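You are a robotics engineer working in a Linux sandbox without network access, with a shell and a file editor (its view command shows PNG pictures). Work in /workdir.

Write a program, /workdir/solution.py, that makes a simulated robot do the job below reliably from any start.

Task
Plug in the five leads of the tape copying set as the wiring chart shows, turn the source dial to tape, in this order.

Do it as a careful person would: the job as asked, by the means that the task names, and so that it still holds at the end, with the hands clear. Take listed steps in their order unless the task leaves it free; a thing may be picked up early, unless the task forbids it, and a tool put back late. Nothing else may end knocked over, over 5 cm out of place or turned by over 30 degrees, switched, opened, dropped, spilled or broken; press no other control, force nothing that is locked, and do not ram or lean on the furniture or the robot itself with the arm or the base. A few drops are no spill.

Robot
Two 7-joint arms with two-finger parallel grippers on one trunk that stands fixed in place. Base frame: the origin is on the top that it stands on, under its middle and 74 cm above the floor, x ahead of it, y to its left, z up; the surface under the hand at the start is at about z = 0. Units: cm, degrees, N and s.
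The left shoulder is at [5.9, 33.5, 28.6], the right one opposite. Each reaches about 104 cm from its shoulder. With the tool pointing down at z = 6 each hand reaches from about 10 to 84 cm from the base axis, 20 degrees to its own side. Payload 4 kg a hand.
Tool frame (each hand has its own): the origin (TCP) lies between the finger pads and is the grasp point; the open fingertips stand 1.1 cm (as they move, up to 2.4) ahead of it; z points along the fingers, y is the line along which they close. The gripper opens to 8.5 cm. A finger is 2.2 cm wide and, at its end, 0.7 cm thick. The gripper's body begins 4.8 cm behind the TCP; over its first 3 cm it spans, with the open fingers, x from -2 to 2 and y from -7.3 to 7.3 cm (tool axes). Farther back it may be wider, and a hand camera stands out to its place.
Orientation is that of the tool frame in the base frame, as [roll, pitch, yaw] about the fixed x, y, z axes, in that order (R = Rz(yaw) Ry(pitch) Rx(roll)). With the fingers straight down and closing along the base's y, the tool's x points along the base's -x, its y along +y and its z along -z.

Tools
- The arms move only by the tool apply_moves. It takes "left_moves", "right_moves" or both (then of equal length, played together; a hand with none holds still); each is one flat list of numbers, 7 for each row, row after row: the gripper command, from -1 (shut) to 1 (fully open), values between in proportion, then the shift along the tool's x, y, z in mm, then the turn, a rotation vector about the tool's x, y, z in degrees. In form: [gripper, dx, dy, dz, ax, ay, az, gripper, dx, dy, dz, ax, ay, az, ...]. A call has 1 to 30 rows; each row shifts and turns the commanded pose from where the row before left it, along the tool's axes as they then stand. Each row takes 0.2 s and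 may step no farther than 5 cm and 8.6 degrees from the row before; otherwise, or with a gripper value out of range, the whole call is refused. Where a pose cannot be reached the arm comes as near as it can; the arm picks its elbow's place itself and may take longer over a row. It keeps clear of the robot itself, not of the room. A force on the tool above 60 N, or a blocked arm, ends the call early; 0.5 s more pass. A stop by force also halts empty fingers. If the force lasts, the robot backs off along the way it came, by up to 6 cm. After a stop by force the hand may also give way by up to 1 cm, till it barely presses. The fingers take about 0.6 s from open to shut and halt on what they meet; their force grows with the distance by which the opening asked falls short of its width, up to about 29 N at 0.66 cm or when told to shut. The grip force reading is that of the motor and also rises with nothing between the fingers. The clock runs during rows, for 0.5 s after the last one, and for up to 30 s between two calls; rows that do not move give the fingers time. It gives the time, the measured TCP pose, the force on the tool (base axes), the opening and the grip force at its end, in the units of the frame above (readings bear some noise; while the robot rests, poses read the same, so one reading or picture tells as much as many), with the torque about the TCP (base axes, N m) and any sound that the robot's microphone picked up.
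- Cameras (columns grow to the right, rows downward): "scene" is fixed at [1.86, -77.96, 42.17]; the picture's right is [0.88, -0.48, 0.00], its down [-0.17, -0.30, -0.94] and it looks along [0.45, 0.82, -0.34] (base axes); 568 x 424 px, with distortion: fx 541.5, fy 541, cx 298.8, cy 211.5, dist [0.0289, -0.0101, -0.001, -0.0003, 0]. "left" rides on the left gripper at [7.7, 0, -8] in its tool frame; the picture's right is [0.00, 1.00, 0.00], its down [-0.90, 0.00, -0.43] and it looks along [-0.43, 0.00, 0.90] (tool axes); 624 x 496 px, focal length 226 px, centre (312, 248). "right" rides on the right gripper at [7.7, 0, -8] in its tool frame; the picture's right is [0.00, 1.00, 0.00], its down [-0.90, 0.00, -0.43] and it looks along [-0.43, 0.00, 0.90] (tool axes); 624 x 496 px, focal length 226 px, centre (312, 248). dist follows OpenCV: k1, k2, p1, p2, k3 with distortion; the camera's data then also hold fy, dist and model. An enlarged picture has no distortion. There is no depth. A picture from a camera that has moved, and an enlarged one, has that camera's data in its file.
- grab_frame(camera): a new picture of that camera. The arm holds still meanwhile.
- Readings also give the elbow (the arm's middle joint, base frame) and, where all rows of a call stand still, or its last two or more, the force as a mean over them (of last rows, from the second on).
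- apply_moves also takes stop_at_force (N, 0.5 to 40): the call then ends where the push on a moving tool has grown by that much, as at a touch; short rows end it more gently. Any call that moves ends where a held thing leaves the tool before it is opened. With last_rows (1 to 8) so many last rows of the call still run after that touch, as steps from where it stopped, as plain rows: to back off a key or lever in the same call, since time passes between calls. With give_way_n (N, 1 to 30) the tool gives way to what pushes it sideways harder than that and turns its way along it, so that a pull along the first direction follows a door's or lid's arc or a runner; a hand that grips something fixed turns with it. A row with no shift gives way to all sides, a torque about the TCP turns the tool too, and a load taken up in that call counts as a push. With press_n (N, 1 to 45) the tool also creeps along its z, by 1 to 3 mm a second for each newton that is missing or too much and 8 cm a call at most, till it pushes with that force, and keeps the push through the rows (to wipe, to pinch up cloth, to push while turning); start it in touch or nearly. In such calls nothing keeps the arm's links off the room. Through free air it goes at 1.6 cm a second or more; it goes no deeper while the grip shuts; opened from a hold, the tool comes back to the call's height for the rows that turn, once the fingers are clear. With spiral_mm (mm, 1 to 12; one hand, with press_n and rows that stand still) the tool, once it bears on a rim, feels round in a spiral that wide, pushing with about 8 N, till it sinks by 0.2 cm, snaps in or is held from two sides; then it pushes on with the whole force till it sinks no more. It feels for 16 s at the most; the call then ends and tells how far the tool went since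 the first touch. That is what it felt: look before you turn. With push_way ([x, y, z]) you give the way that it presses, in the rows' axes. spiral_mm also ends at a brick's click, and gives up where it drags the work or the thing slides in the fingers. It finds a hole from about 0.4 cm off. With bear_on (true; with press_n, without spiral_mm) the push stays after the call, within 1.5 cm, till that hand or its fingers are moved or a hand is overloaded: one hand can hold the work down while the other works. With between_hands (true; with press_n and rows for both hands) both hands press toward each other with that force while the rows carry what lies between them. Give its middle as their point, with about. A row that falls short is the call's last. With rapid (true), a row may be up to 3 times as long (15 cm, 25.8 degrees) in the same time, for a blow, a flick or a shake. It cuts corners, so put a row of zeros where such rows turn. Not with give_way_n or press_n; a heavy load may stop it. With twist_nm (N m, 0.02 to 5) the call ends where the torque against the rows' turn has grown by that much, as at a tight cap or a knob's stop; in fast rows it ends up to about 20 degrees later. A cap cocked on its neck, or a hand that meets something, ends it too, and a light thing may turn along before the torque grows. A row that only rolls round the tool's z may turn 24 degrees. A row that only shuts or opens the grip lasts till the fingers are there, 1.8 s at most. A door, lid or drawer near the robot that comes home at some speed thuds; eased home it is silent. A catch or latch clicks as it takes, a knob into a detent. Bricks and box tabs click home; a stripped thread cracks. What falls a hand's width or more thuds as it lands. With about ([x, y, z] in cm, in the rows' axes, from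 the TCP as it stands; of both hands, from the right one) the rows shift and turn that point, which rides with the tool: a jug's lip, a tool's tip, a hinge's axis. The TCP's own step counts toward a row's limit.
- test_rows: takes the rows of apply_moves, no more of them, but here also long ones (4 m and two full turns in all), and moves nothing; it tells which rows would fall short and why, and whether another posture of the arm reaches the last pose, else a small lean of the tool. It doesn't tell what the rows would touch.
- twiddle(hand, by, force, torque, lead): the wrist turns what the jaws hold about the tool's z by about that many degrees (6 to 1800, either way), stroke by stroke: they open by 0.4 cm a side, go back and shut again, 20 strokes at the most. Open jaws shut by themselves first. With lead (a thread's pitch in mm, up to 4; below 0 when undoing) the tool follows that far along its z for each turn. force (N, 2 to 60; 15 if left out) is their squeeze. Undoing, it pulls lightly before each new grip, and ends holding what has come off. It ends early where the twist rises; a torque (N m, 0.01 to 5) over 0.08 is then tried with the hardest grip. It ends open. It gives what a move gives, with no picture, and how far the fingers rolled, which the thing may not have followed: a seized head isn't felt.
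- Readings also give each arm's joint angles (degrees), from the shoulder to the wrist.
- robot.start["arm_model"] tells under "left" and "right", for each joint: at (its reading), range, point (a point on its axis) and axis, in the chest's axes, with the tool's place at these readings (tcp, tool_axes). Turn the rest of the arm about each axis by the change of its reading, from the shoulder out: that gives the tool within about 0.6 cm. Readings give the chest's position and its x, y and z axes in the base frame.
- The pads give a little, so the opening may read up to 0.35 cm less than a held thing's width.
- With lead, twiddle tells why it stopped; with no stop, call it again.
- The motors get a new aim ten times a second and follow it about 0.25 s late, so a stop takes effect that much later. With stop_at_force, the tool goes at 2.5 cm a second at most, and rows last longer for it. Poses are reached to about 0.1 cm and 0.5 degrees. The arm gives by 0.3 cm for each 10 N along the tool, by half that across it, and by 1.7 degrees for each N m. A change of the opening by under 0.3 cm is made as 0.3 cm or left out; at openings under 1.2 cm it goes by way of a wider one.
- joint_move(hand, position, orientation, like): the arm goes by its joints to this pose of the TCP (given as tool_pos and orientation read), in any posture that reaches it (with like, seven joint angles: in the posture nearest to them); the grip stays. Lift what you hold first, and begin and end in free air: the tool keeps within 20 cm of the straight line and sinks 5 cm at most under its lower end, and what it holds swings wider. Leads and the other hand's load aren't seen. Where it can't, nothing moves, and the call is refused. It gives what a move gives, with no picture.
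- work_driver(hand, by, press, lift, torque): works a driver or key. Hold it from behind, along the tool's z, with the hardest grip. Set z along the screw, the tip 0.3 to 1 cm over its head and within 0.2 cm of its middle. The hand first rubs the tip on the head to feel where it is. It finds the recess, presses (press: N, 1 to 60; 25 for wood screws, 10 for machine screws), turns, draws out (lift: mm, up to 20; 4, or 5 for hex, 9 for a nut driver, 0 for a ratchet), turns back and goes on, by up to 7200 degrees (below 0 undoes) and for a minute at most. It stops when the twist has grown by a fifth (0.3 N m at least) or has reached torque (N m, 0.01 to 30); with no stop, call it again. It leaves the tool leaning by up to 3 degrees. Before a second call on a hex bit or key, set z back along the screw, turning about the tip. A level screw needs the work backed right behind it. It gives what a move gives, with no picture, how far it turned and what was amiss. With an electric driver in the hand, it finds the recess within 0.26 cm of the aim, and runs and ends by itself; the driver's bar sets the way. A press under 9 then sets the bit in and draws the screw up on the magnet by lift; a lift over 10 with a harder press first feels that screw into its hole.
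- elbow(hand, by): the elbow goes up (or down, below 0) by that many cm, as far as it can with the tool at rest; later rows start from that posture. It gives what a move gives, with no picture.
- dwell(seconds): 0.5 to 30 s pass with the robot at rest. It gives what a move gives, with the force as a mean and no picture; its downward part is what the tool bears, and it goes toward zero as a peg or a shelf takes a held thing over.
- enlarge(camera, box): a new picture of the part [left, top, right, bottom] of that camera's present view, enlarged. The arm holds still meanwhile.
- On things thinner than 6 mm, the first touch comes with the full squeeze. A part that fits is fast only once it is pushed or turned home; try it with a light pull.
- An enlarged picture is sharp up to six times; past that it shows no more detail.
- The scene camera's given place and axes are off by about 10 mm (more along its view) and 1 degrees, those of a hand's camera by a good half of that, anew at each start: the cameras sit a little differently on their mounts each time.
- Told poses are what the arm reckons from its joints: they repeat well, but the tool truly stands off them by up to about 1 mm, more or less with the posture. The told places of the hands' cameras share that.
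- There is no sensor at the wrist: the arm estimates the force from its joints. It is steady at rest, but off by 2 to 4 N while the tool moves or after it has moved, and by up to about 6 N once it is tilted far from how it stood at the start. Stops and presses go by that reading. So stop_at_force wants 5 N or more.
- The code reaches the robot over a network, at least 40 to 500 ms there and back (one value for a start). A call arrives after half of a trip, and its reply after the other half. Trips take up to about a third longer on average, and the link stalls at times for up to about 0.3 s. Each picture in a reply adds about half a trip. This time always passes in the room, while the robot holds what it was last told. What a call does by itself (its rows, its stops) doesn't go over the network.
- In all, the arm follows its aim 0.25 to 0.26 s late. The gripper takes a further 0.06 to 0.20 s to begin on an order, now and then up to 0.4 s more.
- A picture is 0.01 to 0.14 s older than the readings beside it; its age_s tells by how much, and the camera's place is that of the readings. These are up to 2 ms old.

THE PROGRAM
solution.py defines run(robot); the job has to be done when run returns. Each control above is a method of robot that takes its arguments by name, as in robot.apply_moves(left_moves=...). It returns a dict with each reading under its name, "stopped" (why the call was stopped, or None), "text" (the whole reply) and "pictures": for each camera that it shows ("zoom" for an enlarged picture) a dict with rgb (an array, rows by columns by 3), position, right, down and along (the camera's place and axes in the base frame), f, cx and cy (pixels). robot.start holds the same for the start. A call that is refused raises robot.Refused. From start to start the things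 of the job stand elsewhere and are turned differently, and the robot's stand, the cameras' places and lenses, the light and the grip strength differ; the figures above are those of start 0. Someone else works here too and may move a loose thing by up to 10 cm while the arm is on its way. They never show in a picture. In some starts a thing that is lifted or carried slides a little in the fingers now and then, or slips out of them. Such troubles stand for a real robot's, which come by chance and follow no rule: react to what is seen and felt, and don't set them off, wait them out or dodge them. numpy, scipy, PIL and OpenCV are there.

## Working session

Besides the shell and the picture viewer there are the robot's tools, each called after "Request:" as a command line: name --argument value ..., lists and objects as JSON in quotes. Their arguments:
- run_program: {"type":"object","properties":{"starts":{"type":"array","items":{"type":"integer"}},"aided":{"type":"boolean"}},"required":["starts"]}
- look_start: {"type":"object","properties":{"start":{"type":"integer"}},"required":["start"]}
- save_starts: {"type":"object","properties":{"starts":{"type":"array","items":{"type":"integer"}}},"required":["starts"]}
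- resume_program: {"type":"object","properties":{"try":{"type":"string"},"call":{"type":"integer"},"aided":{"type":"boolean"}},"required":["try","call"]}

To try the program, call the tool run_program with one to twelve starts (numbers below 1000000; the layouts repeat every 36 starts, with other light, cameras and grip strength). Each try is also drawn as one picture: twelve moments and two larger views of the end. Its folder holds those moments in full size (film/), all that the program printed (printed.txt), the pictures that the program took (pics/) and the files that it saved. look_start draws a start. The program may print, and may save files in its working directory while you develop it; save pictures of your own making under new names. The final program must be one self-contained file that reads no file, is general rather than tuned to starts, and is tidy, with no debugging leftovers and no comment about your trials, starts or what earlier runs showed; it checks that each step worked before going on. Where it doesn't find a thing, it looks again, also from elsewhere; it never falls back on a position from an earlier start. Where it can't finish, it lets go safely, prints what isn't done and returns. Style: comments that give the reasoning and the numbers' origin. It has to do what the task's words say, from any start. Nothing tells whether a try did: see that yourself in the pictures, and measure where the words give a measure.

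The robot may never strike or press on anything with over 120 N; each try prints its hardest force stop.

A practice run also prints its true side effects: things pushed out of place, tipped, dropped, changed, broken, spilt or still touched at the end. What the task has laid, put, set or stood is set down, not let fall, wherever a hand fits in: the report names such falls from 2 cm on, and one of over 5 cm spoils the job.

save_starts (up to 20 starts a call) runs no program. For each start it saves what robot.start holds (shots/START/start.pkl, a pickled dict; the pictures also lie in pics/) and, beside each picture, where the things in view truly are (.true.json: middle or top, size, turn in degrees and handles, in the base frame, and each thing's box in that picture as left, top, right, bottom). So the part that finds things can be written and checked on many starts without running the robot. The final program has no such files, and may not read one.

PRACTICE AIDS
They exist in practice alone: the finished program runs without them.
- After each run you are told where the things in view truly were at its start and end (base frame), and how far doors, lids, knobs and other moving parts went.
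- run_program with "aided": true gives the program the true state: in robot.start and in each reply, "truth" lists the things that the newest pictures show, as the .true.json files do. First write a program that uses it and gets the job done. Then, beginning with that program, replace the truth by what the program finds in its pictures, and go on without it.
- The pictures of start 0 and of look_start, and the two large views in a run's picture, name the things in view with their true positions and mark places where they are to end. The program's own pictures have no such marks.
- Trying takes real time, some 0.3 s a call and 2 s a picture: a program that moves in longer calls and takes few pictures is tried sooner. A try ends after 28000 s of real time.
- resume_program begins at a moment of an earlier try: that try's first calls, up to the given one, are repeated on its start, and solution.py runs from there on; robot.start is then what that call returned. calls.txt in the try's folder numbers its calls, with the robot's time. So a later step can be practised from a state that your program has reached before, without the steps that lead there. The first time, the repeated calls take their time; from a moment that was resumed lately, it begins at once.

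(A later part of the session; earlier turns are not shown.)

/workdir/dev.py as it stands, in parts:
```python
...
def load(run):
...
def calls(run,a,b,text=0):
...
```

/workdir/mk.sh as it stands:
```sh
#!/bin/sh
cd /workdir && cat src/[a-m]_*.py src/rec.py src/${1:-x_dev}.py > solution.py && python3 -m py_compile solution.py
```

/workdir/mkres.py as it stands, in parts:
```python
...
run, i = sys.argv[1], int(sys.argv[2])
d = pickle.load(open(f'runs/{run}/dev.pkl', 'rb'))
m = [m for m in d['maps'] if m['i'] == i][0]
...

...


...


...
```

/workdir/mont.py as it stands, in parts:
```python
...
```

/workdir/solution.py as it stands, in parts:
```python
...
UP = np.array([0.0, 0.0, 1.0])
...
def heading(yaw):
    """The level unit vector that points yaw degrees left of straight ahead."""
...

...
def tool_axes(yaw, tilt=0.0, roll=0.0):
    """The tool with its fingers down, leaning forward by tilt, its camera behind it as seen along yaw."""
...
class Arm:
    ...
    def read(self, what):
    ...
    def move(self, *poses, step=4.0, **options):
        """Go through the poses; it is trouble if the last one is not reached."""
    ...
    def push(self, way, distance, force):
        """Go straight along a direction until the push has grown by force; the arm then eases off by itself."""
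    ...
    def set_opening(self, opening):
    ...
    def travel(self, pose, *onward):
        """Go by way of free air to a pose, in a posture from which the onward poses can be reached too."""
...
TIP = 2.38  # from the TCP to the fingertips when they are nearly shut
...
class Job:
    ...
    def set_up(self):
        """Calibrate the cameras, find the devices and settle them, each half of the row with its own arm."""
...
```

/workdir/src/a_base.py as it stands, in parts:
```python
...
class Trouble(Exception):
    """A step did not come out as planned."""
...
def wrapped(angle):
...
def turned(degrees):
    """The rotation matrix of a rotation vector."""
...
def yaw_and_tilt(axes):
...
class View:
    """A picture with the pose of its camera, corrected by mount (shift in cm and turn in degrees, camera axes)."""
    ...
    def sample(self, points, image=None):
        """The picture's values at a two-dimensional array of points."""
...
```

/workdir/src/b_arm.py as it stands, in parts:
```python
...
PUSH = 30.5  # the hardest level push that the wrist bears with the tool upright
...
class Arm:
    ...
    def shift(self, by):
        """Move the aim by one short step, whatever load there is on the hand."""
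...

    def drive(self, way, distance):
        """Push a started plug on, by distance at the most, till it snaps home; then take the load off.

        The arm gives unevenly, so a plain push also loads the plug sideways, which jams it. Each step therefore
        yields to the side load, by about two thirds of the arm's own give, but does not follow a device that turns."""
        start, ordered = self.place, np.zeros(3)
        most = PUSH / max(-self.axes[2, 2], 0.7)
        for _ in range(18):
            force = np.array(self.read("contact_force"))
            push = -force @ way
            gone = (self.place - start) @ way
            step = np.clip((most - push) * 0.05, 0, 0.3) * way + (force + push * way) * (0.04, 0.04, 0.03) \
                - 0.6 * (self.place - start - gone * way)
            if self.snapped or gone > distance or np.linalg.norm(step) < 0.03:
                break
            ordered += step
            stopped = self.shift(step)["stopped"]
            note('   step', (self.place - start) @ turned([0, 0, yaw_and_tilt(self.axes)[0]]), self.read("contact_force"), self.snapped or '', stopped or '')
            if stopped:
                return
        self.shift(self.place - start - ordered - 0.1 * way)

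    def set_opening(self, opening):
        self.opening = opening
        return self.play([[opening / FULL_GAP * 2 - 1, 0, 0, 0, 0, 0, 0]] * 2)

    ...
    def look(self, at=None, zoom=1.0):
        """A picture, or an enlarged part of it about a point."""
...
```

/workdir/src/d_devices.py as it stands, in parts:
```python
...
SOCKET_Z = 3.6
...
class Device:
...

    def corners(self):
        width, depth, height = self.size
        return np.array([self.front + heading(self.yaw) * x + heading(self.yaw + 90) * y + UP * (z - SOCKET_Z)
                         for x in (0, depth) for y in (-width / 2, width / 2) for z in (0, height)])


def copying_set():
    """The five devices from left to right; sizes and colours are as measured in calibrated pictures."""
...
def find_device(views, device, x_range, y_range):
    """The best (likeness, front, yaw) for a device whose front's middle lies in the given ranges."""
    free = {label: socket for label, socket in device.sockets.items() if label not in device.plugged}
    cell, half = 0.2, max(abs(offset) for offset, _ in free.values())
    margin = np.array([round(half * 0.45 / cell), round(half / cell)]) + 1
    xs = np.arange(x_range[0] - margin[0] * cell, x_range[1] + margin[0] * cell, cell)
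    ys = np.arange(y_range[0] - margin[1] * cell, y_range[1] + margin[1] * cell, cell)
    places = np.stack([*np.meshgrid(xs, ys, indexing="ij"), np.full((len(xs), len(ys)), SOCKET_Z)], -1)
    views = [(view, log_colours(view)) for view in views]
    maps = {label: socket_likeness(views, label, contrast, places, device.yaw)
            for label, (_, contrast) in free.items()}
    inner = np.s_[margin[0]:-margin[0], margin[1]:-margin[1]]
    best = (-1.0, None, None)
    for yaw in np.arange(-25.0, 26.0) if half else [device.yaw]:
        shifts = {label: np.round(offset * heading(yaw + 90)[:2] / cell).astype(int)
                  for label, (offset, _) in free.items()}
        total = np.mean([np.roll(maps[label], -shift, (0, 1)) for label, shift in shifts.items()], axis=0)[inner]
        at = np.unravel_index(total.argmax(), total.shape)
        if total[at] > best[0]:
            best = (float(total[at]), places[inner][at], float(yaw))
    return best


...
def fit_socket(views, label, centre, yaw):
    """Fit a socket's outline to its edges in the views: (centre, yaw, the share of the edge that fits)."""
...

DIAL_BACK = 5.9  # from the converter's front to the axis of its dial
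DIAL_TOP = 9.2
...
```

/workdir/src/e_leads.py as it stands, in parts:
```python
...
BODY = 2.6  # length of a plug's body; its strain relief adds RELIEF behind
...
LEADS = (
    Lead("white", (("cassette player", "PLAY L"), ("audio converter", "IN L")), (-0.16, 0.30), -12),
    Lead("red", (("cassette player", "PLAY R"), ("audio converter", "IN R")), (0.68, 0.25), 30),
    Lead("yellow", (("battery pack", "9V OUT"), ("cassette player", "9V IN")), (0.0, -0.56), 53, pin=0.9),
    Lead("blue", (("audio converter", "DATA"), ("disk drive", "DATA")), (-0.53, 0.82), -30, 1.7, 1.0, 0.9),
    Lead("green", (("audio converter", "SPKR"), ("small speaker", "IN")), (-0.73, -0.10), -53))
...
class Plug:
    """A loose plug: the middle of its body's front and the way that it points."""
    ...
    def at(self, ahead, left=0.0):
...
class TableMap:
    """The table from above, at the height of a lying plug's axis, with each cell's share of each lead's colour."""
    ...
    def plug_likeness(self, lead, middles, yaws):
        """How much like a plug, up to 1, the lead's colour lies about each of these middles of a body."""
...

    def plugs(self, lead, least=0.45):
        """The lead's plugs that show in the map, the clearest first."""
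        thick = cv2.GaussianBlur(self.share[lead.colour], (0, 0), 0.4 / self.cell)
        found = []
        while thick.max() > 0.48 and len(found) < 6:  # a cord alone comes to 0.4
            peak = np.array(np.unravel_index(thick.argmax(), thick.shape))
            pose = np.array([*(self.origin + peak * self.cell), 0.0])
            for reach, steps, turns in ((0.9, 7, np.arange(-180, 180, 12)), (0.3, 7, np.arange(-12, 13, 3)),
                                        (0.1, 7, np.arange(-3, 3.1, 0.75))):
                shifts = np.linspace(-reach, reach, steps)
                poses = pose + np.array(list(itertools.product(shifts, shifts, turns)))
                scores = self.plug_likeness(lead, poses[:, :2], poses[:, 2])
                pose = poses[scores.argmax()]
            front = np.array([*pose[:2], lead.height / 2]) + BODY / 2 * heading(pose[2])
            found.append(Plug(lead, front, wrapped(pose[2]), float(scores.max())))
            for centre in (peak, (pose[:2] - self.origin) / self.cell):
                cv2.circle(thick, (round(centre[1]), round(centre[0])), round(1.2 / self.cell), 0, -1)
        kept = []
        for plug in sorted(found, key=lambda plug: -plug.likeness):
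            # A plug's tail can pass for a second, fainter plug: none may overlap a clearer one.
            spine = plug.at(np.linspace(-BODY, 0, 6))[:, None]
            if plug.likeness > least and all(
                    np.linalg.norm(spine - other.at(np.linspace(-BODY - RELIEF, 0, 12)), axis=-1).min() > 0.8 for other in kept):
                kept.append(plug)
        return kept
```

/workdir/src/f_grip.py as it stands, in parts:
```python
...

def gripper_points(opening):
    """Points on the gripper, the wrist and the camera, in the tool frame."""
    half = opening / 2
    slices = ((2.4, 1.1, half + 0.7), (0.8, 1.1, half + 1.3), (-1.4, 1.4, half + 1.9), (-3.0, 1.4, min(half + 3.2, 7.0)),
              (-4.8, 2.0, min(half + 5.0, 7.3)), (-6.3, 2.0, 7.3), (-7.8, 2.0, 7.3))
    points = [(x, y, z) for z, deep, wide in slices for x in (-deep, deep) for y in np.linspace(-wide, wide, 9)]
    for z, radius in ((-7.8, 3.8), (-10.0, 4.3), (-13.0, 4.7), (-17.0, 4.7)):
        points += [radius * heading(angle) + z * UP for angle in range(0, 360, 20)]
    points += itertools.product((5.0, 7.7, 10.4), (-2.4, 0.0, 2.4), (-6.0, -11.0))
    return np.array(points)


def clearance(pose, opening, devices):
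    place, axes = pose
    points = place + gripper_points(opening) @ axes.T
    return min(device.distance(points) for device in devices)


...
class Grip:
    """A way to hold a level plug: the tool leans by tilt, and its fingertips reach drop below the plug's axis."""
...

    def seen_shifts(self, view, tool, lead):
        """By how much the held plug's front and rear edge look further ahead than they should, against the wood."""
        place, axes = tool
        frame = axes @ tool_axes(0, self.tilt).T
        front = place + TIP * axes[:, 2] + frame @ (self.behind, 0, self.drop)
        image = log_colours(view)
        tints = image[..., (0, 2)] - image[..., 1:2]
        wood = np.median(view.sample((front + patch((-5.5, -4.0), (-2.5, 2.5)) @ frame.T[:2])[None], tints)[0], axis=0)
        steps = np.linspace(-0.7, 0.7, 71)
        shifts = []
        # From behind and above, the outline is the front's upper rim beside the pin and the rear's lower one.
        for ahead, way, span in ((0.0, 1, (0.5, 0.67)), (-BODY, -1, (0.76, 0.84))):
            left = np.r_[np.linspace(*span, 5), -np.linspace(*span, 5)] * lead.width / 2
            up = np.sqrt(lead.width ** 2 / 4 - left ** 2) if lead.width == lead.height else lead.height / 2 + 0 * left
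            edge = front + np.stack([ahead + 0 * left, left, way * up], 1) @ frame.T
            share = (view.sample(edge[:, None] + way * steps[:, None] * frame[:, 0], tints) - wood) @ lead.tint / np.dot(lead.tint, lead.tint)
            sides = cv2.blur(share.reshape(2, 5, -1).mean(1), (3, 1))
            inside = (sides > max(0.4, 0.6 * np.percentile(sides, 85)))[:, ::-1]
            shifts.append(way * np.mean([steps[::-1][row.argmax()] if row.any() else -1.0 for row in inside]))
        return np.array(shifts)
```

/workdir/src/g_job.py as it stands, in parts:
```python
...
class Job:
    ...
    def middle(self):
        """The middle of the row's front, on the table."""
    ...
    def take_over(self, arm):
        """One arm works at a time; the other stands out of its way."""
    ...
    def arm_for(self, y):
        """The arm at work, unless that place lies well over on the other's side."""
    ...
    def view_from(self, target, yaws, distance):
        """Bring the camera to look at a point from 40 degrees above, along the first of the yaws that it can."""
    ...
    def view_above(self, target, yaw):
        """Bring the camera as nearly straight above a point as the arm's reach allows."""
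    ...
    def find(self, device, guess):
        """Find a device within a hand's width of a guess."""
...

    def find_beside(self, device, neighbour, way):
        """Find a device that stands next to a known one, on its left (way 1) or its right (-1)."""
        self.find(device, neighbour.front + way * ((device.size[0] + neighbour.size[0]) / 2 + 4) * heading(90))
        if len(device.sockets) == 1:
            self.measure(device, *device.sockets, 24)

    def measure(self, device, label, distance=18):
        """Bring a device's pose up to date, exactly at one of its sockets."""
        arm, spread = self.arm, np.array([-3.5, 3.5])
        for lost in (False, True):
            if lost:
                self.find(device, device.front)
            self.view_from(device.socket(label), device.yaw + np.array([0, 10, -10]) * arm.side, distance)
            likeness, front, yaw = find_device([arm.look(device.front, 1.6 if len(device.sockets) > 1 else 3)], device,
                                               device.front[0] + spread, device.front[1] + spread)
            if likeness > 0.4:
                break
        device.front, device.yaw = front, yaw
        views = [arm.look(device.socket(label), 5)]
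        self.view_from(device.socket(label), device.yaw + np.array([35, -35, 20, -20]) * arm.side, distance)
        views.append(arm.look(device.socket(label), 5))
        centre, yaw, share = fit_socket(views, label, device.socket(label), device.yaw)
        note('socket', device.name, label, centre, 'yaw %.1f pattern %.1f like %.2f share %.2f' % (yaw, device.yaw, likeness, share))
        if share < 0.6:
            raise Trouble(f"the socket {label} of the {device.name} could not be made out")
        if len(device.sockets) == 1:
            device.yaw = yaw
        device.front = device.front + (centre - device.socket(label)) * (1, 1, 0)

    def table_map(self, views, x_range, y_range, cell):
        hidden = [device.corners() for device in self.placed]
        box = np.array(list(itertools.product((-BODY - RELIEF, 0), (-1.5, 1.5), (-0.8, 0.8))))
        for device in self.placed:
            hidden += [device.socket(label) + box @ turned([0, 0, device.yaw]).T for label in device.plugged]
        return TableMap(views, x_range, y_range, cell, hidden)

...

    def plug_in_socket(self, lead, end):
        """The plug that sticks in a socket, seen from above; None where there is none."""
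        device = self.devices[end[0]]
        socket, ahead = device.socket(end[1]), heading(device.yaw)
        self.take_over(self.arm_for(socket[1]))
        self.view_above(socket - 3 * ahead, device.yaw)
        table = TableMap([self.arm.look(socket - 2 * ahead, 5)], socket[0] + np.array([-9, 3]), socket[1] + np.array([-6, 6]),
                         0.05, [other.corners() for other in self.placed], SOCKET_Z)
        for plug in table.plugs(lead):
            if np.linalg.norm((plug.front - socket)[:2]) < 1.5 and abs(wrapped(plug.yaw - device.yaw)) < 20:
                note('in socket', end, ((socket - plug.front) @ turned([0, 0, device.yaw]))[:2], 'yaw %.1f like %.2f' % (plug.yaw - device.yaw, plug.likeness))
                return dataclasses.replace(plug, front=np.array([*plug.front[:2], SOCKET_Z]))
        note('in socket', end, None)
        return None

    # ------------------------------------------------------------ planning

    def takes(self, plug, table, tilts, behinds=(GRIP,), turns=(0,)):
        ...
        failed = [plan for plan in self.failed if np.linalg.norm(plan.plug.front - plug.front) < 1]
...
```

```bash
cd /workdir && python3 - <<'E'
import pickle
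print([m['i'] for m in pickle.load(open('runs/020_start10/dev.pkl','rb'))['maps'] if m['cell']>.08])
E
cat > src/x_probe.py <<'E'


def note(*what):
    pass


def run(robot):
    job = Job(robot)
    job.set_up()
    arm = job.arm
    arm.set_opening(1.2)
    front = np.array([47.08, -34.3, 0])
    for tilt, z in ((0, 4.2), (0, 3.7), (0, 3.1), (0, 2.4), (0, 1.6), (0, 0.8), (6, 3.2)):
        axes = tool_axes(0, tilt)
        place = front + (-5, 0, z) - TIP * axes[:, 2]
        if z == 4.2:
            arm.travel((place + 3 * UP, axes))
        arm.move((place, axes), step=1.0)
        arm.push(heading(0), 5, 7)
        print(tilt, z, 'tip before front %.2f' % (front[0] - (arm.place + TIP * axes[:, 2])[0]), arm.read('moment'))
        arm.move((place, axes), step=1.0)
E
python3 mkres.py 020_start10 546 x_probe; tail -3 solution.py
```

```text
[124, 128, 146, 153, 174, 213, 253, 288, 322, 381, 412, 451, 489, 546, 562, 578]


Job.set_up = restore
```

Request:
resume_program --try "020_start10" --call 546

```text
start 10: the program crashed; ended at 1036 s after 19 calls; force stops 0; side effects: sp spkr is still touched; picture: runs/021_start10/film.png
truly, at the start (base frame, cm): red lead middle [26.1, 29.7, 0.3]; red plug middle [38.4, 30.4, 0.6], turned -102.0 degrees; red plug middle [37.0, 24.1, 0.6], turned -102.0 degrees; yellow lead middle [21.8, 11.3, 0.3]; yellow plug middle [32.2, 17.5, 0.6], turned -74.0 degrees; yellow plug middle [33.9, 11.4, 0.6], turned -74.0 degrees; green lead middle [28.4, 1.3, 0.3]; green plug middle [40.7, 1.9, 0.6], turned -102.0 degrees; green plug middle [39.3, -4.4, 0.6], turned -102.0 degrees; white lead middle [27.3, -16.4, 0.3]; white plug middle [37.2, -9.2, 0.6], turned -69.0 degrees; white plug middle [39.5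, -15.1, 0.6], turned -69.0 degrees; blue lead middle [24.1, -33.0, 0.3]; blue plug middle [34.3, -26.6, 0.5], turned -74.0 degrees; blue plug middle [36.2, -32.8, 0.5], turned -74.0 degrees; source dial middle [52.2, -6.5, 8.1], turned to 0.0 degrees (shut 0.0, open 120.0)
truly, at the end (base frame, cm): red lead middle [34.3, 2.9, 1.9]; red plug middle [45.9, 8.7, 3.6], turned -90.0 degrees; red plug middle [45.9, -2.5, 3.6], turned -90.0 degrees; yellow lead middle [34.2, 27.0, 1.6]; yellow plug middle [45.2, 32.3, 3.6], turned -81.0 degrees; yellow plug middle [45.7, 24.6, 3.6], turned -92.0 degrees; green lead middle [31.6, -24.0, 1.0]; green plug middle [45.8, -14.1, 3.6], turned -89.0 degrees; green plug middle [31.2, -42.8, 0.6], turned -170.0 degrees; white lead middle [34.3, 6.9, 1.8]; white plug middle [45.9, 12.5, 3.6], turned -90.0 degrees; white plug middle [45.9, 1.1, 3.6], turned -90.0 degrees; blue lead middle [34.3, -15.9, 1.8]; blue plug middle [45.7, -10.2, 3.6], turned -89.0 degrees; blue plug middle [45.6, -21.8, 3.6], turned -89.0 degrees; source dial middle [53.0, -6.5, 8.1], turned to 0.0 degrees (shut 0.0, open 120.0)
truly, parts that move: source dial turns from 0 (shut) to 120 (open) degrees: 0 at the start, 0 to 0 on the way, 0 at the end
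0 4.2 tip before front 1.89 [-0.05, -0.26, 0.14]
0 3.7 tip before front 1.91 [0.16, -0.33, 0.21]
0 3.1 tip before front 1.95 [0.07, -0.34, 0.01]
0 2.4 tip before front 4.78 [0.03, -0.2, 0.07]
Traceback (most recent call last):
  File "solution.py", line 1306, in run
    arm.move((place, axes), step=1.0)
    ~~~~~~~~^^^^^^^^^^^^^^^^^^^^^^^^^
  File "solution.py", line 153, in move
    raise Trouble(f"the {self.name} hand ended {miss:.1f} cm off its goal ({reply['stopped'] or 'out of reach'})")
<run_path>.Trouble: the right hand ended 1.1 cm off its goal (out of reach)
```

```bash
cd /workdir && cat > src/x_probe.py <<'E'


def note(*what):
    pass


def run(robot):
    job = Job(robot)
    job.set_up()
    arm = job.arm
    arm.set_opening(1.2)
    front = np.array([47.08, -34.3, 0])
    axes = tool_axes(0, 0)
    tip = lambda: arm.place + TIP * axes[:, 2] - front
    arm.travel((front + (-2.5, 0, 8), axes))
    for x in (2.4, 3.0, 3.7, 4.4):
        place = front + (-x, 0, 4.0 + TIP)
        arm.move((place, axes), step=1.0)
        arm.push(-UP, 3.2, 7)
        print('down', tip().round(2), arm.read('moment'))
        arm.move((place, axes), step=1.0)
    for z in (2.2, 0.8):
        place = front + (-7, 0, z + TIP)
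        arm.move((front + (-7, 0, 4 + TIP), axes), (place, axes), step=1.0)
        arm.push(heading(0), 5, 7)
        print('ahead', tip().round(2), arm.read('moment'))
        arm.move((place, axes), step=1.0)
E
python3 mkres.py 020_start10 546 x_probe
```

```text
(no output)
```

Request:
resume_program --try "020_start10" --call 546

```text
start 10: the program ran to its end; ended at 1037 s after 21 calls; force stops 0; side effects: none; picture: runs/022_start10/film.png
truly, at the start (base frame, cm): red lead middle [26.1, 29.7, 0.3]; red plug middle [38.4, 30.4, 0.6], turned -102.0 degrees; red plug middle [37.0, 24.1, 0.6], turned -102.0 degrees; yellow lead middle [21.8, 11.3, 0.3]; yellow plug middle [32.2, 17.5, 0.6], turned -74.0 degrees; yellow plug middle [33.9, 11.4, 0.6], turned -74.0 degrees; green lead middle [28.4, 1.3, 0.3]; green plug middle [40.7, 1.9, 0.6], turned -102.0 degrees; green plug middle [39.3, -4.4, 0.6], turned -102.0 degrees; white lead middle [27.3, -16.4, 0.3]; white plug middle [37.2, -9.2, 0.6], turned -69.0 degrees; white plug middle [39.5, -15.1, 0.6], turned -69.0 degrees; blue lead middle [24.1, -33.0, 0.3]; blue plug middle [34.3, -26.6, 0.5], turned -74.0 degrees; blue plug middle [36.2, -32.8, 0.5], turned -74.0 degrees; source dial middle [52.2, -6.5, 8.1], turned to 0.0 degrees (shut 0.0, open 120.0)
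truly, at the end (base frame, cm): red lead middle [34.3, 2.9, 1.9]; red plug middle [45.9, 8.7, 3.6], turned -90.0 degrees; red plug middle [45.9, -2.5, 3.6], turned -90.0 degrees; yellow lead middle [34.2, 27.0, 1.6]; yellow plug middle [45.2, 32.3, 3.6], turned -81.0 degrees; yellow plug middle [45.7, 24.6, 3.6], turned -92.0 degrees; green lead middle [31.6, -24.0, 1.0]; green plug middle [45.8, -14.1, 3.6], turned -89.0 degrees; green plug middle [31.2, -42.8, 0.6], turned -170.0 degrees; white lead middle [34.3, 6.9, 1.8]; white plug middle [45.9, 12.5, 3.6], turned -90.0 degrees; white plug middle [45.9, 1.1, 3.6], turned -90.0 degrees; blue lead middle [34.3, -15.9, 1.8]; blue plug middle [45.7, -10.2, 3.6], turned -89.0 degrees; blue plug middle [45.6, -21.8, 3.6], turned -89.0 degrees; source dial middle [53.0, -6.5, 8.1], turned to 0.0 degrees (shut 0.0, open 120.0)
truly, parts that move: source dial turns from 0 (shut) to 120 (open) degrees: 0 at the start, 0 to 0 on the way, 0 at the end
down [-2.38 -0.02  2.78] [0.09, -0.02, 0.13]
down [-2.94 -0.04  2.82] [-0.08, -0.2, 0.08]
down [-3.67  0.04  2.82] [0.17, -0.22, 0.19]
down [-4.41  0.    2.82] [0.0, -0.11, 0.21]
ahead [-5.3   0.04  2.15] [0.36, -0.41, 0.03]
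ahead [-5.23  0.01  0.73] [-0.01, -0.27, 0.2]
```

```bash
cd /workdir && cat > forces.py <<'E'
import re,sys,numpy as np
for run in sys.argv[1:]:
    out=[];F=[]
    for l in open(f'runs/{run}/notes.txt'):
        if '   step' in l:
            m=re.findall(r'\[([^\]]*)\]',l); f=[float(v) for v in m[1].split(',')]; F.append((-f[0],np.hypot(f[1],f[2])))
        if 'regrip' in l: out.append('/t'+l.split()[3])
        if 'DONE' in l or 'STARTED' in l:
            name=l.split("'")[3].replace(' ','')
            p=max(F) if F else (0,0)
            out.append(f"{name}{'' if 'DONE' in l else '!'}:{p[0]:.0f}({p[1]:.0f})" if F else f'{name}:g'); F=[]
    print(run[4:],' '.join(out))
E
python3 forces.py 020_start0 020_start10 020_start8; awk '$1>=437 && $1<=496' runs/020_start8/notes.txt | cut -c1-90 | awk 'NR<12 || NR>26'
```

```text
start0 PLAYL:18(2) INL:g INR:28(3) PLAYR:18(4) 9VIN!:29(6) /t10 9VIN:16(1) 9VOUT:g DATA:14(1) DATA:11(1) SPKR!:31(6) /t10 SPKR:30(3) IN!:30(3) /t10 IN!:29(3)
start10 PLAYL:18(3) INL:18(3) INR:g PLAYR:g 9VIN!:32(2) /t10 9VIN:24(1) 9VOUT:g DATA:17(2) DATA:13(4) SPKR!:32(6) /t10 SPKR:15(1) IN:g
start8 PLAYL:g INL:14(2) INR:22(4) PLAYR:20(2) 9VIN!:31(3) /t10 9VIN!:31(1) /t35 9VIN:23(1) 9VOUT:g DATA:17(2) DATA:12(1) SPKR!:31(5) /t10 SPKR:29(1)
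437 pushed short 0.34 [-1.8, -0.4, 4.6] False
438    step [0. 0. 0.] [-7.7, 1.2, 5.5]  
439    step [0.01 0.   0.02] [-11.2, -0.5, 2.0]  
440    step [0.03 0.   0.03] [-14.9, -0.6, 3.4]  
441    step [0.05 0.   0.04] [-19.9, -0.4, 3.3]  
442    step [0.09 0.01 0.06] [-24.5, -0.6, 2.9]  
443    step [0.1  0.01 0.07] [-28.6, 0.0, 4.4]  
444    step [0.12 0.01 0.08] [-30.0, 0.9, 3.1]  
445    step [0.12 0.01 0.08] [-31.2, -0.7, 3.4]  
446    step [0.13 0.01 0.09] [-30.9, 0.6, 1.5]  
447 STARTED ('cassette player', '9V IN') [-1.3, -0.3, 3.3] [-0.33  0.06  0.08]
471    step [0.32 0.02 0.03] [-30.8, -0.4, -0.2]  
472    step [0.33 0.01 0.03] [-31.3, 0.9, 0.2]  
473    step [0.33 0.01 0.03] [-31.3, 0.7, 0.2]  
474 STARTED ('cassette player', '9V IN') [0.7, -0.9, 1.3]
479 in socket ('cassette player', '9V IN') [0.4 0. ] yaw 0.0 like 1.00
487 regrip tilt 35 right 0.63
488    step [ 0.    0.05 -0.01] [-3.6, -1.1, 1.2]  
489    step [ 0.    0.08 -0.02] [-7.5, -1.2, 0.8]  
490    step [ 0.    0.08 -0.01] [-10.2, -1.0, 1.1]  
491    step [ 0.01  0.08 -0.01] [-14.1, -1.3, 1.9]  
492    step [0.01 0.08 0.  ] [-16.3, -0.5, 1.1]  
493    step [ 0.07  0.16 -0.02] [-18.7, -0.1, 1.7]  
494    step [0.17 0.11 0.  ] [-21.1, 0.5, 0.6]  
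495    step [0.37 0.11 0.01] [-22.9, -0.1, 0.8] True 
496 DONE ('cassette player', '9V IN') [-1.3, -0.2, 1.5]
```

```bash
cd /workdir && awk '$1>=497 && $1<=540' runs/020_start10/notes.txt | cut -c1-90; python3 - <<'E'
from dev import *
calls('runs/020_start10',507,510)
print([l['i'] for l in load('runs/020_start10') if 330<l['i']<410 or 495<l['i']<600])
E
```

```text
497 socket audio converter SPKR [ 47.12 -13.92   3.77] yaw -0.2 pattern 1.0 like 0.81 shar
500 plug [ 41.42 -49.35   0.6 ] yaw -22 like 0.97
505 picked gap 1.20 high 0.02 grip 37.8
507 held -0.18 0.01 gap 1.20
510 pushed short 1.08 [-2.2, 2.1, -0.3] False
511    step [ 0.01  0.09 -0.02] [-6.6, 0.1, 2.1]  
512    step [0.03 0.08 0.  ] [-13.6, 0.7, 4.5]  
513    step [0.45 0.03 0.15] [-8.6, -1.0, 2.7]  
514    step [0.55 0.01 0.15] [-12.9, -0.7, 3.7]  
515    step [0.56 0.01 0.15] [-17.2, 0.0, 4.9]  
516    step [0.58 0.01 0.16] [-21.7, -1.0, 5.1]  
517    step [0.59 0.   0.17] [-27.5, -1.1, 7.5]  
518    step [ 0.62 -0.01  0.18] [-29.3, -0.2, 4.6]  
519    step [ 0.62 -0.01  0.18] [-29.2, -0.2, 4.7]  
520    step [ 0.63 -0.01  0.18] [-30.8, -0.4, 5.4]  
521    step [ 0.63 -0.01  0.18] [-30.1, 0.0, 3.1]  
522    step [ 0.63 -0.01  0.18] [-30.0, -0.1, 3.2]  
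523    step [0.64 0.   0.18] [-32.3, -0.8, 6.0]  
524    step [0.64 0.   0.18] [-31.7, -0.5, 3.8]  
525 STARTED ('audio converter', 'SPKR') [1.2, -1.9, -1.2] [-0.41 -0.1   0.06]
530 in socket ('audio converter', 'SPKR') [ 0.48 -0.01] yaw 0.5 like 0.98
535 regrip tilt 10 right 0.76
536    step [0.1  0.02 0.01] [-6.4, 1.4, 2.1]  
537    step [ 0.23 -0.01  0.02] [-11.4, 1.1, 2.6]  
538    step [0.27 0.01 0.03] [-14.0, -0.2, 1.5]  
539    step [0.57 0.02 0.  ] [-14.7, 0.6, 0.1] True 
540 DONE ('audio converter', 'SPKR') [-2.1, 1.1, -0.6]
508 967.3 r 9 sum [-67.   0.  24.] {'stop_at_force': 9.0} [43.21, -13.93, 5.69] [-179.9, 8.0, -179.0] F [-1.0, -0.9, 0.6] gap 1.2 38.0  
509 968.1 r 1 sum [-2. -1.  1.]  [43.43, -14.07, 5.56] [179.6, 7.9, -179.1] F [-0.9, 0.6, -0.5] gap 1.2 37.5  
510 970.7 r 17 sum [-34.   0.   5.] {'stop_at_force': 15} [44.25, -14.11, 5.62] [179.7, 7.7, -178.8] F [-2.2, 2.1, -0.3] gap 1.2 38.1  stopped in row 9 (right hand): the force
[333, 340, 363, 380, 381, 385, 386, 389, 392, 399, 497, 500, 507, 530, 545, 546, 549, 561, 562, 565, 577, 578, 582, 583, 586, 589, 596]
```

```bash
cd /workdir && cat > held.py <<'E'
import re,sys,numpy as np
for run in sys.argv[1:]:
    F=[];row=None
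    for l in open(f'runs/{run}/notes.txt'):
        w=l.split()
        if 'PLAN' in l: row=[run[4:],w[0],w[2][0],w[3],l.split("'")[3].replace(' ',''),'t'+w[-3]];F=[];dz=0
        if row is None: continue
        if ' held ' in l: row+=['held',w[2],w[3],'d %.2f'%(float(w[2])-float(w[3]))]
        if 'pushed' in l: row+=['short',w[3]]
        if '   step' in l:
            m=re.findall(r'\[([^\]]*)\]',l); f=[float(v) for v in m[1].split(',')]; F.append((-f[0],f[2])); dz=float(m[0].split()[2])
        if 'DONE' in l or 'STARTED' in l:
            print(*row,'F %.0f fz %.0f'%max(F or [(0,0)]),'dz',dz,w[1]); row=None
E
python3 held.py 020_start0 020_start10 020_start8
```

```text
start0 174 l white PLAYL t8 held 0.06 -0.01 d 0.07 short -0.45 F 18 fz 2 dz 0.03 DONE
start0 213 r white INL t12 held -0.12 -0.14 d 0.02 short 0.02 F 0 fz 0 dz 0 DONE
start0 245 r red INR t12 held -0.15 -0.10 d -0.05 short 0.64 F 28 fz 3 dz 0.0 DONE
start0 286 r red PLAYR t12 held -0.20 -0.17 d -0.03 short 0.58 F 18 fz 3 dz 0.04 DONE
start0 325 l yellow 9VIN t8 held -0.18 0.03 d -0.21 short -0.02 F 29 fz 6 dz 0.08 STARTED
start0 382 l yellow 9VOUT t4 held -0.06 -0.06 d 0.00 short -0.03 F 0 fz 0 dz 0 DONE
start0 413 l blue DATA t12 held -0.18 -0.13 d -0.05 short 0.50 F 14 fz 1 dz 0.01 DONE
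start0 452 l blue DATA t12 held -0.06 -0.03 d -0.03 short 0.36 F 11 fz 1 dz 0.0 DONE
start0 491 r green SPKR t8 held -0.21 -0.00 d -0.21 short 1.12 F 31 fz 2 dz 0.07 STARTED
start0 584 l green IN t22 held -0.02 0.02 d -0.04 short 0.20 F 30 fz 3 dz 0.1 STARTED
start10 174 l white PLAYL t8 held -0.05 -0.09 d 0.04 short 0.40 F 18 fz 3 dz 0.03 DONE
start10 213 r white INL t12 held -0.07 -0.08 d 0.01 short 1.11 F 18 fz 2 dz 0.04 DONE
start10 253 r red INR t12 held -0.03 -0.02 d -0.01 short -0.15 F 0 fz 0 dz 0 DONE
start10 288 r red PLAYR t12 held -0.15 -0.17 d 0.02 short -0.14 F 0 fz 0 dz 0 DONE
start10 322 l yellow 9VIN t8 held -0.14 0.04 d -0.18 short 0.31 F 32 fz 2 dz 0.05 STARTED
start10 381 l yellow 9VOUT t8 held -0.18 -0.20 d 0.02 short 0.17 F 0 fz 0 dz 0 DONE
start10 412 l blue DATA t12 held -0.05 -0.02 d -0.03 short 0.45 F 17 fz 2 dz 0.05 DONE
start10 451 l blue DATA t12 held -0.06 -0.03 d -0.03 short 0.44 F 13 fz 1 dz -0.02 DONE
start10 489 r green SPKR t8 held -0.18 0.01 d -0.19 short 1.08 F 32 fz 6 dz 0.18 STARTED
start10 578 r green IN t15 held -0.07 -0.01 d -0.06 short -0.18 F 0 fz 0 dz 0 DONE
start8 171 l white PLAYL t8 held -0.18 -0.07 d -0.11 short -0.04 F 0 fz 0 dz 0 DONE
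start8 299 l white INL t8 held -0.21 -0.08 d -0.13 short 0.52 F 14 fz 1 dz 0.04 DONE
start8 336 r red INR t8 held -0.24 -0.25 d 0.01 short 0.54 F 22 fz 4 dz 0.05 DONE
start8 376 r red PLAYR t12 held -0.18 -0.18 d 0.00 short 0.54 F 20 fz 2 dz 0.05 DONE
start8 416 l yellow 9VIN t8 held -0.26 -0.08 d -0.18 short 0.34 F 31 fz 3 dz 0.09 STARTED
start8 505 l yellow 9VOUT t8 held -0.17 -0.16 d -0.01 short 0.20 F 0 fz 0 dz 0 DONE
start8 536 l blue DATA t12 held -0.32 -0.26 d -0.06 short 0.68 F 17 fz 2 dz 0.04 DONE
start8 577 l blue DATA t12 held -0.18 -0.14 d -0.04 short 0.28 F 12 fz 0 dz 0.04 DONE
start8 616 r green SPKR t8 held -0.31 -0.07 d -0.24 short 1.12 F 31 fz 4 dz 0.17 STARTED
```

```bash
cd /workdir && python3 - <<'E'
import re
def sub(f,a,b,count=1):
    s=open(f).read()
    assert s.count(a)>=1,(f,a)
    open(f,'w').write(s.replace(a,b,count))
def between(f,a,b,new):
    s=open(f).read(); i=s.index(a); j=s.index(b,i+1) if b else len(s)
    open(f,'w').write(s[:i]+new+s[j:])
B,D,E_,F,G=['src/'+n for n in ('b_arm.py','d_devices.py','e_leads.py','f_grip.py','g_job.py')]

between(B,'    def drive(','    def set_opening','''    def drive(self, way, distance):
        """Push a started plug on, by distance at the most, till it snaps home; then take the load off.

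        The arm gives unevenly, so a plain push also loads the plug sideways, which jams it. Each step therefore
        yields to the side load, by about two thirds of the arm's own give, but does not follow a device that turns.
        A plug that still sticks is rocked to each side with about 4 N, which is what the force reading may be off."""
        start, ordered, across = self.place, np.zeros(3), np.cross(UP, way)
        most = PUSH / max(-self.axes[2, 2], 0.7)
        for rock in [0 * UP] * 12 + [0.25 * side for side in (UP, -UP, across, -across) for _ in range(3)]:
            force = np.array(self.read("contact_force"))
            push = -force @ way
            gone = (self.place - start) @ way
            if self.snapped or gone > distance:
                break
            step = np.clip((most - push) * 0.05, -0.1, 0.3) * way + (force + push * way) * (0.04, 0.04, 0.03) \\
                + 0.6 * (start + gone * way + rock - self.place)
            ordered += step
            stopped = self.shift(step)["stopped"]
            note('   step', (self.place - start) @ turned([0, 0, yaw_and_tilt(self.axes)[0]]), self.read("contact_force"), self.snapped or '', stopped or '')
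            if stopped:
                return
        self.shift(self.place - start - ordered - 0.1 * way)

''')

sub(D,"    for yaw in np.arange(-25.0, 26.0) if half else [device.yaw]:","    for yaw in np.arange(-25.0, 26.0) if len(free) > 3 else [device.yaw]:")
sub(D,'''    def corners(self):
        width, depth, height = self.size
        return np.array([self.front + heading(self.yaw) * x + heading(self.yaw + 90) * y + UP * (z - SOCKET_Z)
                         for x in (0, depth) for y in (-width / 2, width / 2) for z in (0, height)])''',
'''    def corners(self, bottom=0.0):
        width, depth, height = self.size
        return np.array([self.front + heading(self.yaw) * x + heading(self.yaw + 90) * y + UP * (z - SOCKET_Z)
                         for x in (0, depth) for y in (-width / 2, width / 2) for z in (bottom, height)])''')
between(D,'DIAL_BACK =',None,'''DIAL_BACK = 5.85  # from the middle of the converter's front to the axis of its dial
DIAL_TOP = 9.2
TAPE = -60.0  # where the pointer stands at TAPE, from the converter's own heading; OFF is at 60 and MIC at 0


def read_dial(view, axis):
    """The yaw of the white stripe, 1.3 by 0.25 cm, that runs out from the dial's axis."""
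    flat = np.stack(np.meshgrid(*[np.arange(-2.2, 2.2, 0.04)] * 2, indexing="ij"), -1)
    light = view.sample(axis + flat @ np.eye(3)[:2]).min(-1)
    on_knob = np.linalg.norm(flat, axis=-1) < 1.2
    count, labels = cv2.connectedComponents((light > (np.median(light[on_knob]) + light[on_knob].max()) / 2).astype(np.uint8))
    for stripe in (flat[labels == label] for label in range(1, count)):
        if len(stripe) > 60:
            spreads, ways = np.linalg.eigh(np.cov(stripe.T))
            (width, length), way = np.sqrt(12 * abs(spreads)), ways[:, 1] * np.sign(ways[:, 1] @ stripe.mean(0))
            note('dial', stripe.mean(0) - 0.75 * way, width.round(2), length.round(2), np.degrees(np.arctan2(way[1], way[0])).round(1))
            if width < 0.6 and 0.9 < length < 1.7 and np.linalg.norm(stripe.mean(0) - 0.75 * way) < 0.6:
                return np.degrees(np.arctan2(way[1], way[0]))
    raise Trouble("the dial's pointer could not be made out")
''')

between(E_,'    def plugs(self','        kept = []','''    def fit_plug(self, lead, middle, yaw, reach, turn):
        """The likeliest plug whose body lies within reach of that middle and within turn of that yaw."""
        pose = np.array([*middle[:2], yaw])
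        for reach, turn, step in ((reach, turn, 12.0), (0.3, 12, 3.0), (0.1, 3, 0.75)):
            shifts = np.linspace(-reach, reach, max(7, round(reach / 0.15) + 1))
            poses = pose + np.array(list(itertools.product(shifts, shifts, np.arange(-turn, turn + 0.1, step))))
            scores = self.plug_likeness(lead, poses[:, :2], poses[:, 2])
            pose = poses[scores.argmax()]
        return Plug(lead, np.array([*pose[:2], lead.height / 2]) + BODY / 2 * heading(pose[2]), wrapped(pose[2]), float(scores.max()))

    def plugs(self, lead, least=0.45):
        """The lead's plugs that show in the map, the clearest first."""
        thick = cv2.GaussianBlur(self.share[lead.colour], (0, 0), 0.4 / self.cell)
        found = []
        while thick.max() > 0.48 and len(found) < 6:  # a cord alone comes to 0.4
            peak = np.array(np.unravel_index(thick.argmax(), thick.shape))
            found.append(self.fit_plug(lead, self.origin + peak * self.cell, 0.0, 0.9, 180))
            for centre in (peak, (found[-1].at(-BODY / 2)[:2] - self.origin) / self.cell):
                cv2.circle(thick, (round(centre[1]), round(centre[0])), round(1.2 / self.cell), 0, -1)
''')

between(F,'def gripper_points','def clearance','''def gripper_points(opening):
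    """Points on the gripper, the wrist and the camera, in the tool frame. The wrist's outline was felt out by touch."""
    half = opening / 2
    slices = ((2.4, 1.1, half + 0.7), (0.8, 1.1, half + 1.3), (-1.4, 1.4, half + 1.9), (-3.0, 1.4, min(half + 3.2, 7.0)),
              (-4.8, 1.9, min(half + 5.0, 7.3)), (-6.3, 1.9, 7.3), (-7.8, 1.9, 7.3))
    points = [(x, y, z) for z, deep, wide in slices for x in (-deep, deep) for y in np.linspace(-wide, wide, 9)]
    for z, radius in ((-8.8, 2.3), (-8.8, 3.3), (-8.8, 4.3), (-8.8, 5.3), (-11.0, 5.3), (-14.0, 5.3), (-17.0, 5.3)):
        points += [radius * heading(angle) + z * UP for angle in range(0, 360, 20)]
    points += itertools.product((5.0, 7.7, 10.4), (-2.4, 0.0, 2.4), (-6.0, -11.0))
    return np.array(points)


''')
sub(F,'''    def seen_shifts(self''','''    def pitch(self, front, rear):
        """By how many degrees a plug with these seen shifts is held nose down.

        A bent cord lifts the tail of a lying plug, which then rests on its front rim. The camera sees the rear rim
        from 57 degrees less the tilt, so a lifted tail looks shifted ahead. The 0.3 damps the noise of the shifts."""
        lever = BODY / np.tan(np.radians(57 - self.tilt)) - 0.85
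        return np.degrees((rear - front) * lever / (lever ** 2 + 0.3))

    def corrected(self, shift, pitch):
        """The grip on a plug that sits further ahead by shift, and nose down by pitch about its front."""
        behind, _, drop = turned([0, -pitch, 0]) @ (self.behind + shift, 0, self.drop)
        return Grip(self.tilt + pitch, drop, behind)

    def seen_shifts(self''')

between(G,'    def find_beside','    def table_map','''    def find_beside(self, device, neighbour, way):
        """Find a device that stands next to a known one, on its left (way 1) or its right (-1)."""
        self.find(device, neighbour.front + way * ((device.size[0] + neighbour.size[0]) / 2 + 4) * heading(90))

    def measure(self, device, label, distance=18):
        """Bring a device's pose up to date, exactly at one of its sockets."""
        arm, spread = self.arm, np.array([-3.0, 3.0])
        for lost in (False, True):
            if lost:
                self.find(device, device.front)
            self.view_from(device.socket(label), device.yaw + np.array([0, 10, -10]) * arm.side, distance)
            likeness, front, yaw = find_device([arm.look(device.front, 1.6 if len(device.sockets) > 1 else 3)], device,
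                                               device.front[0] + spread, device.front[1] + spread)
            if likeness > 0.4:
                break
        else:
            raise Trouble(f"the {device.name} was not found")
        device.front, device.yaw = front, yaw
        views = [arm.look(device.socket(label), 5)]
        self.view_from(device.socket(label), device.yaw + np.array([35, -35, 20, -20]) * arm.side, distance)
        views.append(arm.look(device.socket(label), 5))
        centre, yaw, share = fit_socket(views, label, device.socket(label), device.yaw)
        note('socket', device.name, label, centre, 'yaw %.1f pattern %.1f like %.2f share %.2f' % (yaw, device.yaw, likeness, share))
        if share < 0.6:
            raise Trouble(f"the socket {label} of the {device.name} could not be made out")
        device.yaw = yaw
        device.front = device.front + (centre - device.socket(label)) * (1, 1, 0)

''')
between(G,'    def plug_in_socket','    # ------------------------------------------------------------ planning','''    def plug_in_socket(self, lead, end):
        """The plug that sticks in a socket, seen from above; None where there is none."""
        device = self.devices[end[0]]
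        socket, ahead = device.socket(end[1]), heading(device.yaw)
        self.take_over(self.arm_for(socket[1]))
        self.view_above(socket - 3 * ahead, device.yaw)
        table = TableMap([self.arm.look(socket - 2 * ahead, 5)], socket[0] + np.array([-9, 4]), socket[1] + np.array([-6, 6]),
                         0.05, [other.corners(SOCKET_Z) for other in self.placed if other is not device], SOCKET_Z)
        plug = table.fit_plug(lead, socket - BODY / 2 * ahead, device.yaw, 2.4, 12)
        note('in socket', end, ((socket - plug.front) @ turned([0, 0, device.yaw]))[:2], 'yaw %.1f like %.2f' % (plug.yaw - device.yaw, plug.likeness))
        return dataclasses.replace(plug, front=np.array([*plug.front[:2], SOCKET_Z])) if plug.likeness > 0.3 else None

''')
E
python3 - <<'E'
import sys; sys.path.insert(0,'/workdir')
import os; os.chdir('/workdir')
from dev import *
def note(*a): pass
ims=[]
for run,idx in (('020_start8',[452,655,871,874,877,880,883,886,892,895,898,901]),('020_start10',[363,530,607,610,613,616,619,622,628,631,634,637]),('020_start0',[632,658])):
    d=pickle.load(open(f'runs/{run}/dev.pkl','rb')); L={l['i']:l for l in load('runs/'+run)}
    N={int(l.split()[0]):l for l in open(f'runs/{run}/notes.txt') if 'in socket' in l}
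    for i in N:
        end=eval(N[i][N[i].index('('):N[i].index(')')+1]); lead=[l for l in LEADS if end in l.ends][0]
        later=[m for m in d['maps'] if m['i']>i]; m=[m for m in d['maps'] if m['i']<i][-1]
        devs=copying_set()
        for n,(f,y) in m['devices'].items(): devs[n].front,devs[n].yaw=f,y
        dv=devs[end[0]]; socket=dv.socket(end[1]); v=View(L[i]['pic'],d['mounts'][L[i]['hand']]); out=[]
        for hid in ([o.corners() for o in devs.values()],[o.corners(SOCKET_Z) for o in devs.values()],[o.corners(SOCKET_Z) for o in devs.values() if o is not dv]):
            t=TableMap([v],socket[0]+np.array([-9,4]),socket[1]+np.array([-6,6]),.05,hid,SOCKET_Z)
            p=t.fit_plug(lead,socket-1.3*heading(dv.yaw),dv.yaw,2.4,12)
            out.append('%5.2f %5.2f %4.0f l%.2f'%(*((socket-p.front)@turned([0,0,dv.yaw]))[:2],p.yaw-dv.yaw,p.likeness))
        print(run[4:],i,lead.colour[:3],end[1].replace(' ',''),' | '.join(out))
E
```

```text
start8 452 yel 9VIN  0.40 -0.07    0 l0.98 |  0.23 -0.07    0 l0.97 |  0.23 -0.05   -1 l0.94
start8 479 yel 9VIN  0.40  0.00    0 l1.00 |  0.10  0.00    0 l0.97 |  0.10  0.00    0 l0.96
start8 655 gre SPKR  0.87 -0.00   -3 l0.97 |  0.87 -0.00   -3 l0.95 |  0.90 -0.01   -3 l0.94
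start8 871 whi PLAYL  0.37 -0.03    0 l0.75 |  0.00 -0.03    0 l0.78 | -1.37 -0.02   -1 l0.58
start8 874 whi INL  0.37 -0.19   -8 l0.50 | -0.03 -0.16   -8 l0.55 | -2.47  0.21   -9 l0.61
start8 877 red PLAYR  0.37 -0.08    1 l0.95 |  0.03 -0.08    1 l0.98 | -0.50 -0.08    1 l0.92
start8 880 red INR  0.34 -0.16   -8 l0.75 | -0.03 -0.13   -8 l0.82 | -2.01  0.12   -8 l0.92
start8 883 yel 9VOUT  0.37  0.00    1 l0.98 |  0.00  0.03   -0 l0.96 | -0.43  0.01    1 l0.92
start8 886 yel 9VIN  0.37 -0.05   -1 l0.96 |  0.03 -0.05   -1 l0.99 | -0.37 -0.05   -1 l0.94
start8 892 blu DATA  0.32 -0.09   -7 l0.86 | -0.01 -0.03   -8 l0.92 | -1.01  0.09   -8 l0.88
start8 895 blu DATA  0.42  0.82   -2 l0.93 |  0.01  0.84   -2 l0.99 | -1.33  0.74    2 l0.75
start8 898 gre SPKR  0.35 -0.06   -7 l0.97 |  0.05 -0.02   -7 l0.98 | -0.51  0.05   -7 l0.90
start8 901 gre IN  2.74  3.58  -27 l0.00 |  2.74  3.58  -27 l0.00 |  2.74  3.58  -27 l0.00
start10 363 yel 9VIN  0.47  0.02    0 l0.99 |  0.37  0.01    0 l0.97 |  0.33 -0.01    1 l0.94
start10 530 gre SPKR  0.50  0.02    0 l0.97 |  0.50  0.02    0 l0.97 |  0.50  0.02    0 l0.96
start10 608 whi PLAYL  0.47 -0.00    2 l0.67 | -0.00 -0.02    2 l0.71 | -1.90  0.00    0 l0.50
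start10 611 whi INL  0.47  0.14   -1 l0.64 |  0.04  0.15   -1 l0.66 | -0.73  0.08    2 l0.63
start10 614 red PLAYR  0.47 -0.00    2 l0.89 | -0.00 -0.02    2 l0.95 | -0.77 -0.04    2 l0.96
start10 617 red INR  0.47  0.14   -1 l0.96 |  0.04  0.15   -1 l0.99 | -0.60  0.18   -2 l0.93
start10 620 yel 9VOUT  0.46 -0.08    0 l0.99 |  0.02 -0.07    0 l0.96 | -0.11 -0.08    0 l0.85
start10 623 yel 9VIN  0.47 -0.03    1 l0.97 |  0.00  0.00    0 l0.98 | -0.17 -0.01    0 l0.96
start10 629 blu DATA  0.37  0.01    1 l0.94 |  0.03  0.03    0 l0.99 | -0.40 -0.01    1 l0.86
start10 632 blu DATA  0.36 -0.36   -1 l0.93 | -0.01 -0.35   -1 l0.98 | -1.31 -0.32   -1 l0.79
start10 635 gre SPKR  0.40 -0.02   -1 l0.97 |  0.03 -0.02   -1 l0.99 | -0.60 -0.01   -1 l0.88
start10 638 gre IN  0.37 -0.10    0 l0.94 | -0.00 -0.10    0 l0.98 | -2.13 -0.07   -1 l0.82
start0 364 yel 9VIN  0.37 -0.30   -2 l0.86 |  0.01 -0.25   -2 l0.91 | -1.03 -0.24   -2 l0.93
start0 529 gre SPKR  0.85 -0.10   -5 l0.97 |  0.85 -0.10   -5 l0.96 |  0.85 -0.10   -5 l0.95
start0 632 gre IN  0.39  1.04    4 l0.97 |  0.08  1.04    4 l0.97 |  0.08  1.04    4 l0.97
start0 658 gre IN  0.36  1.49    5 l0.94 | -0.00  1.43    5 l0.98 | -0.14  1.41    5 l0.97
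```

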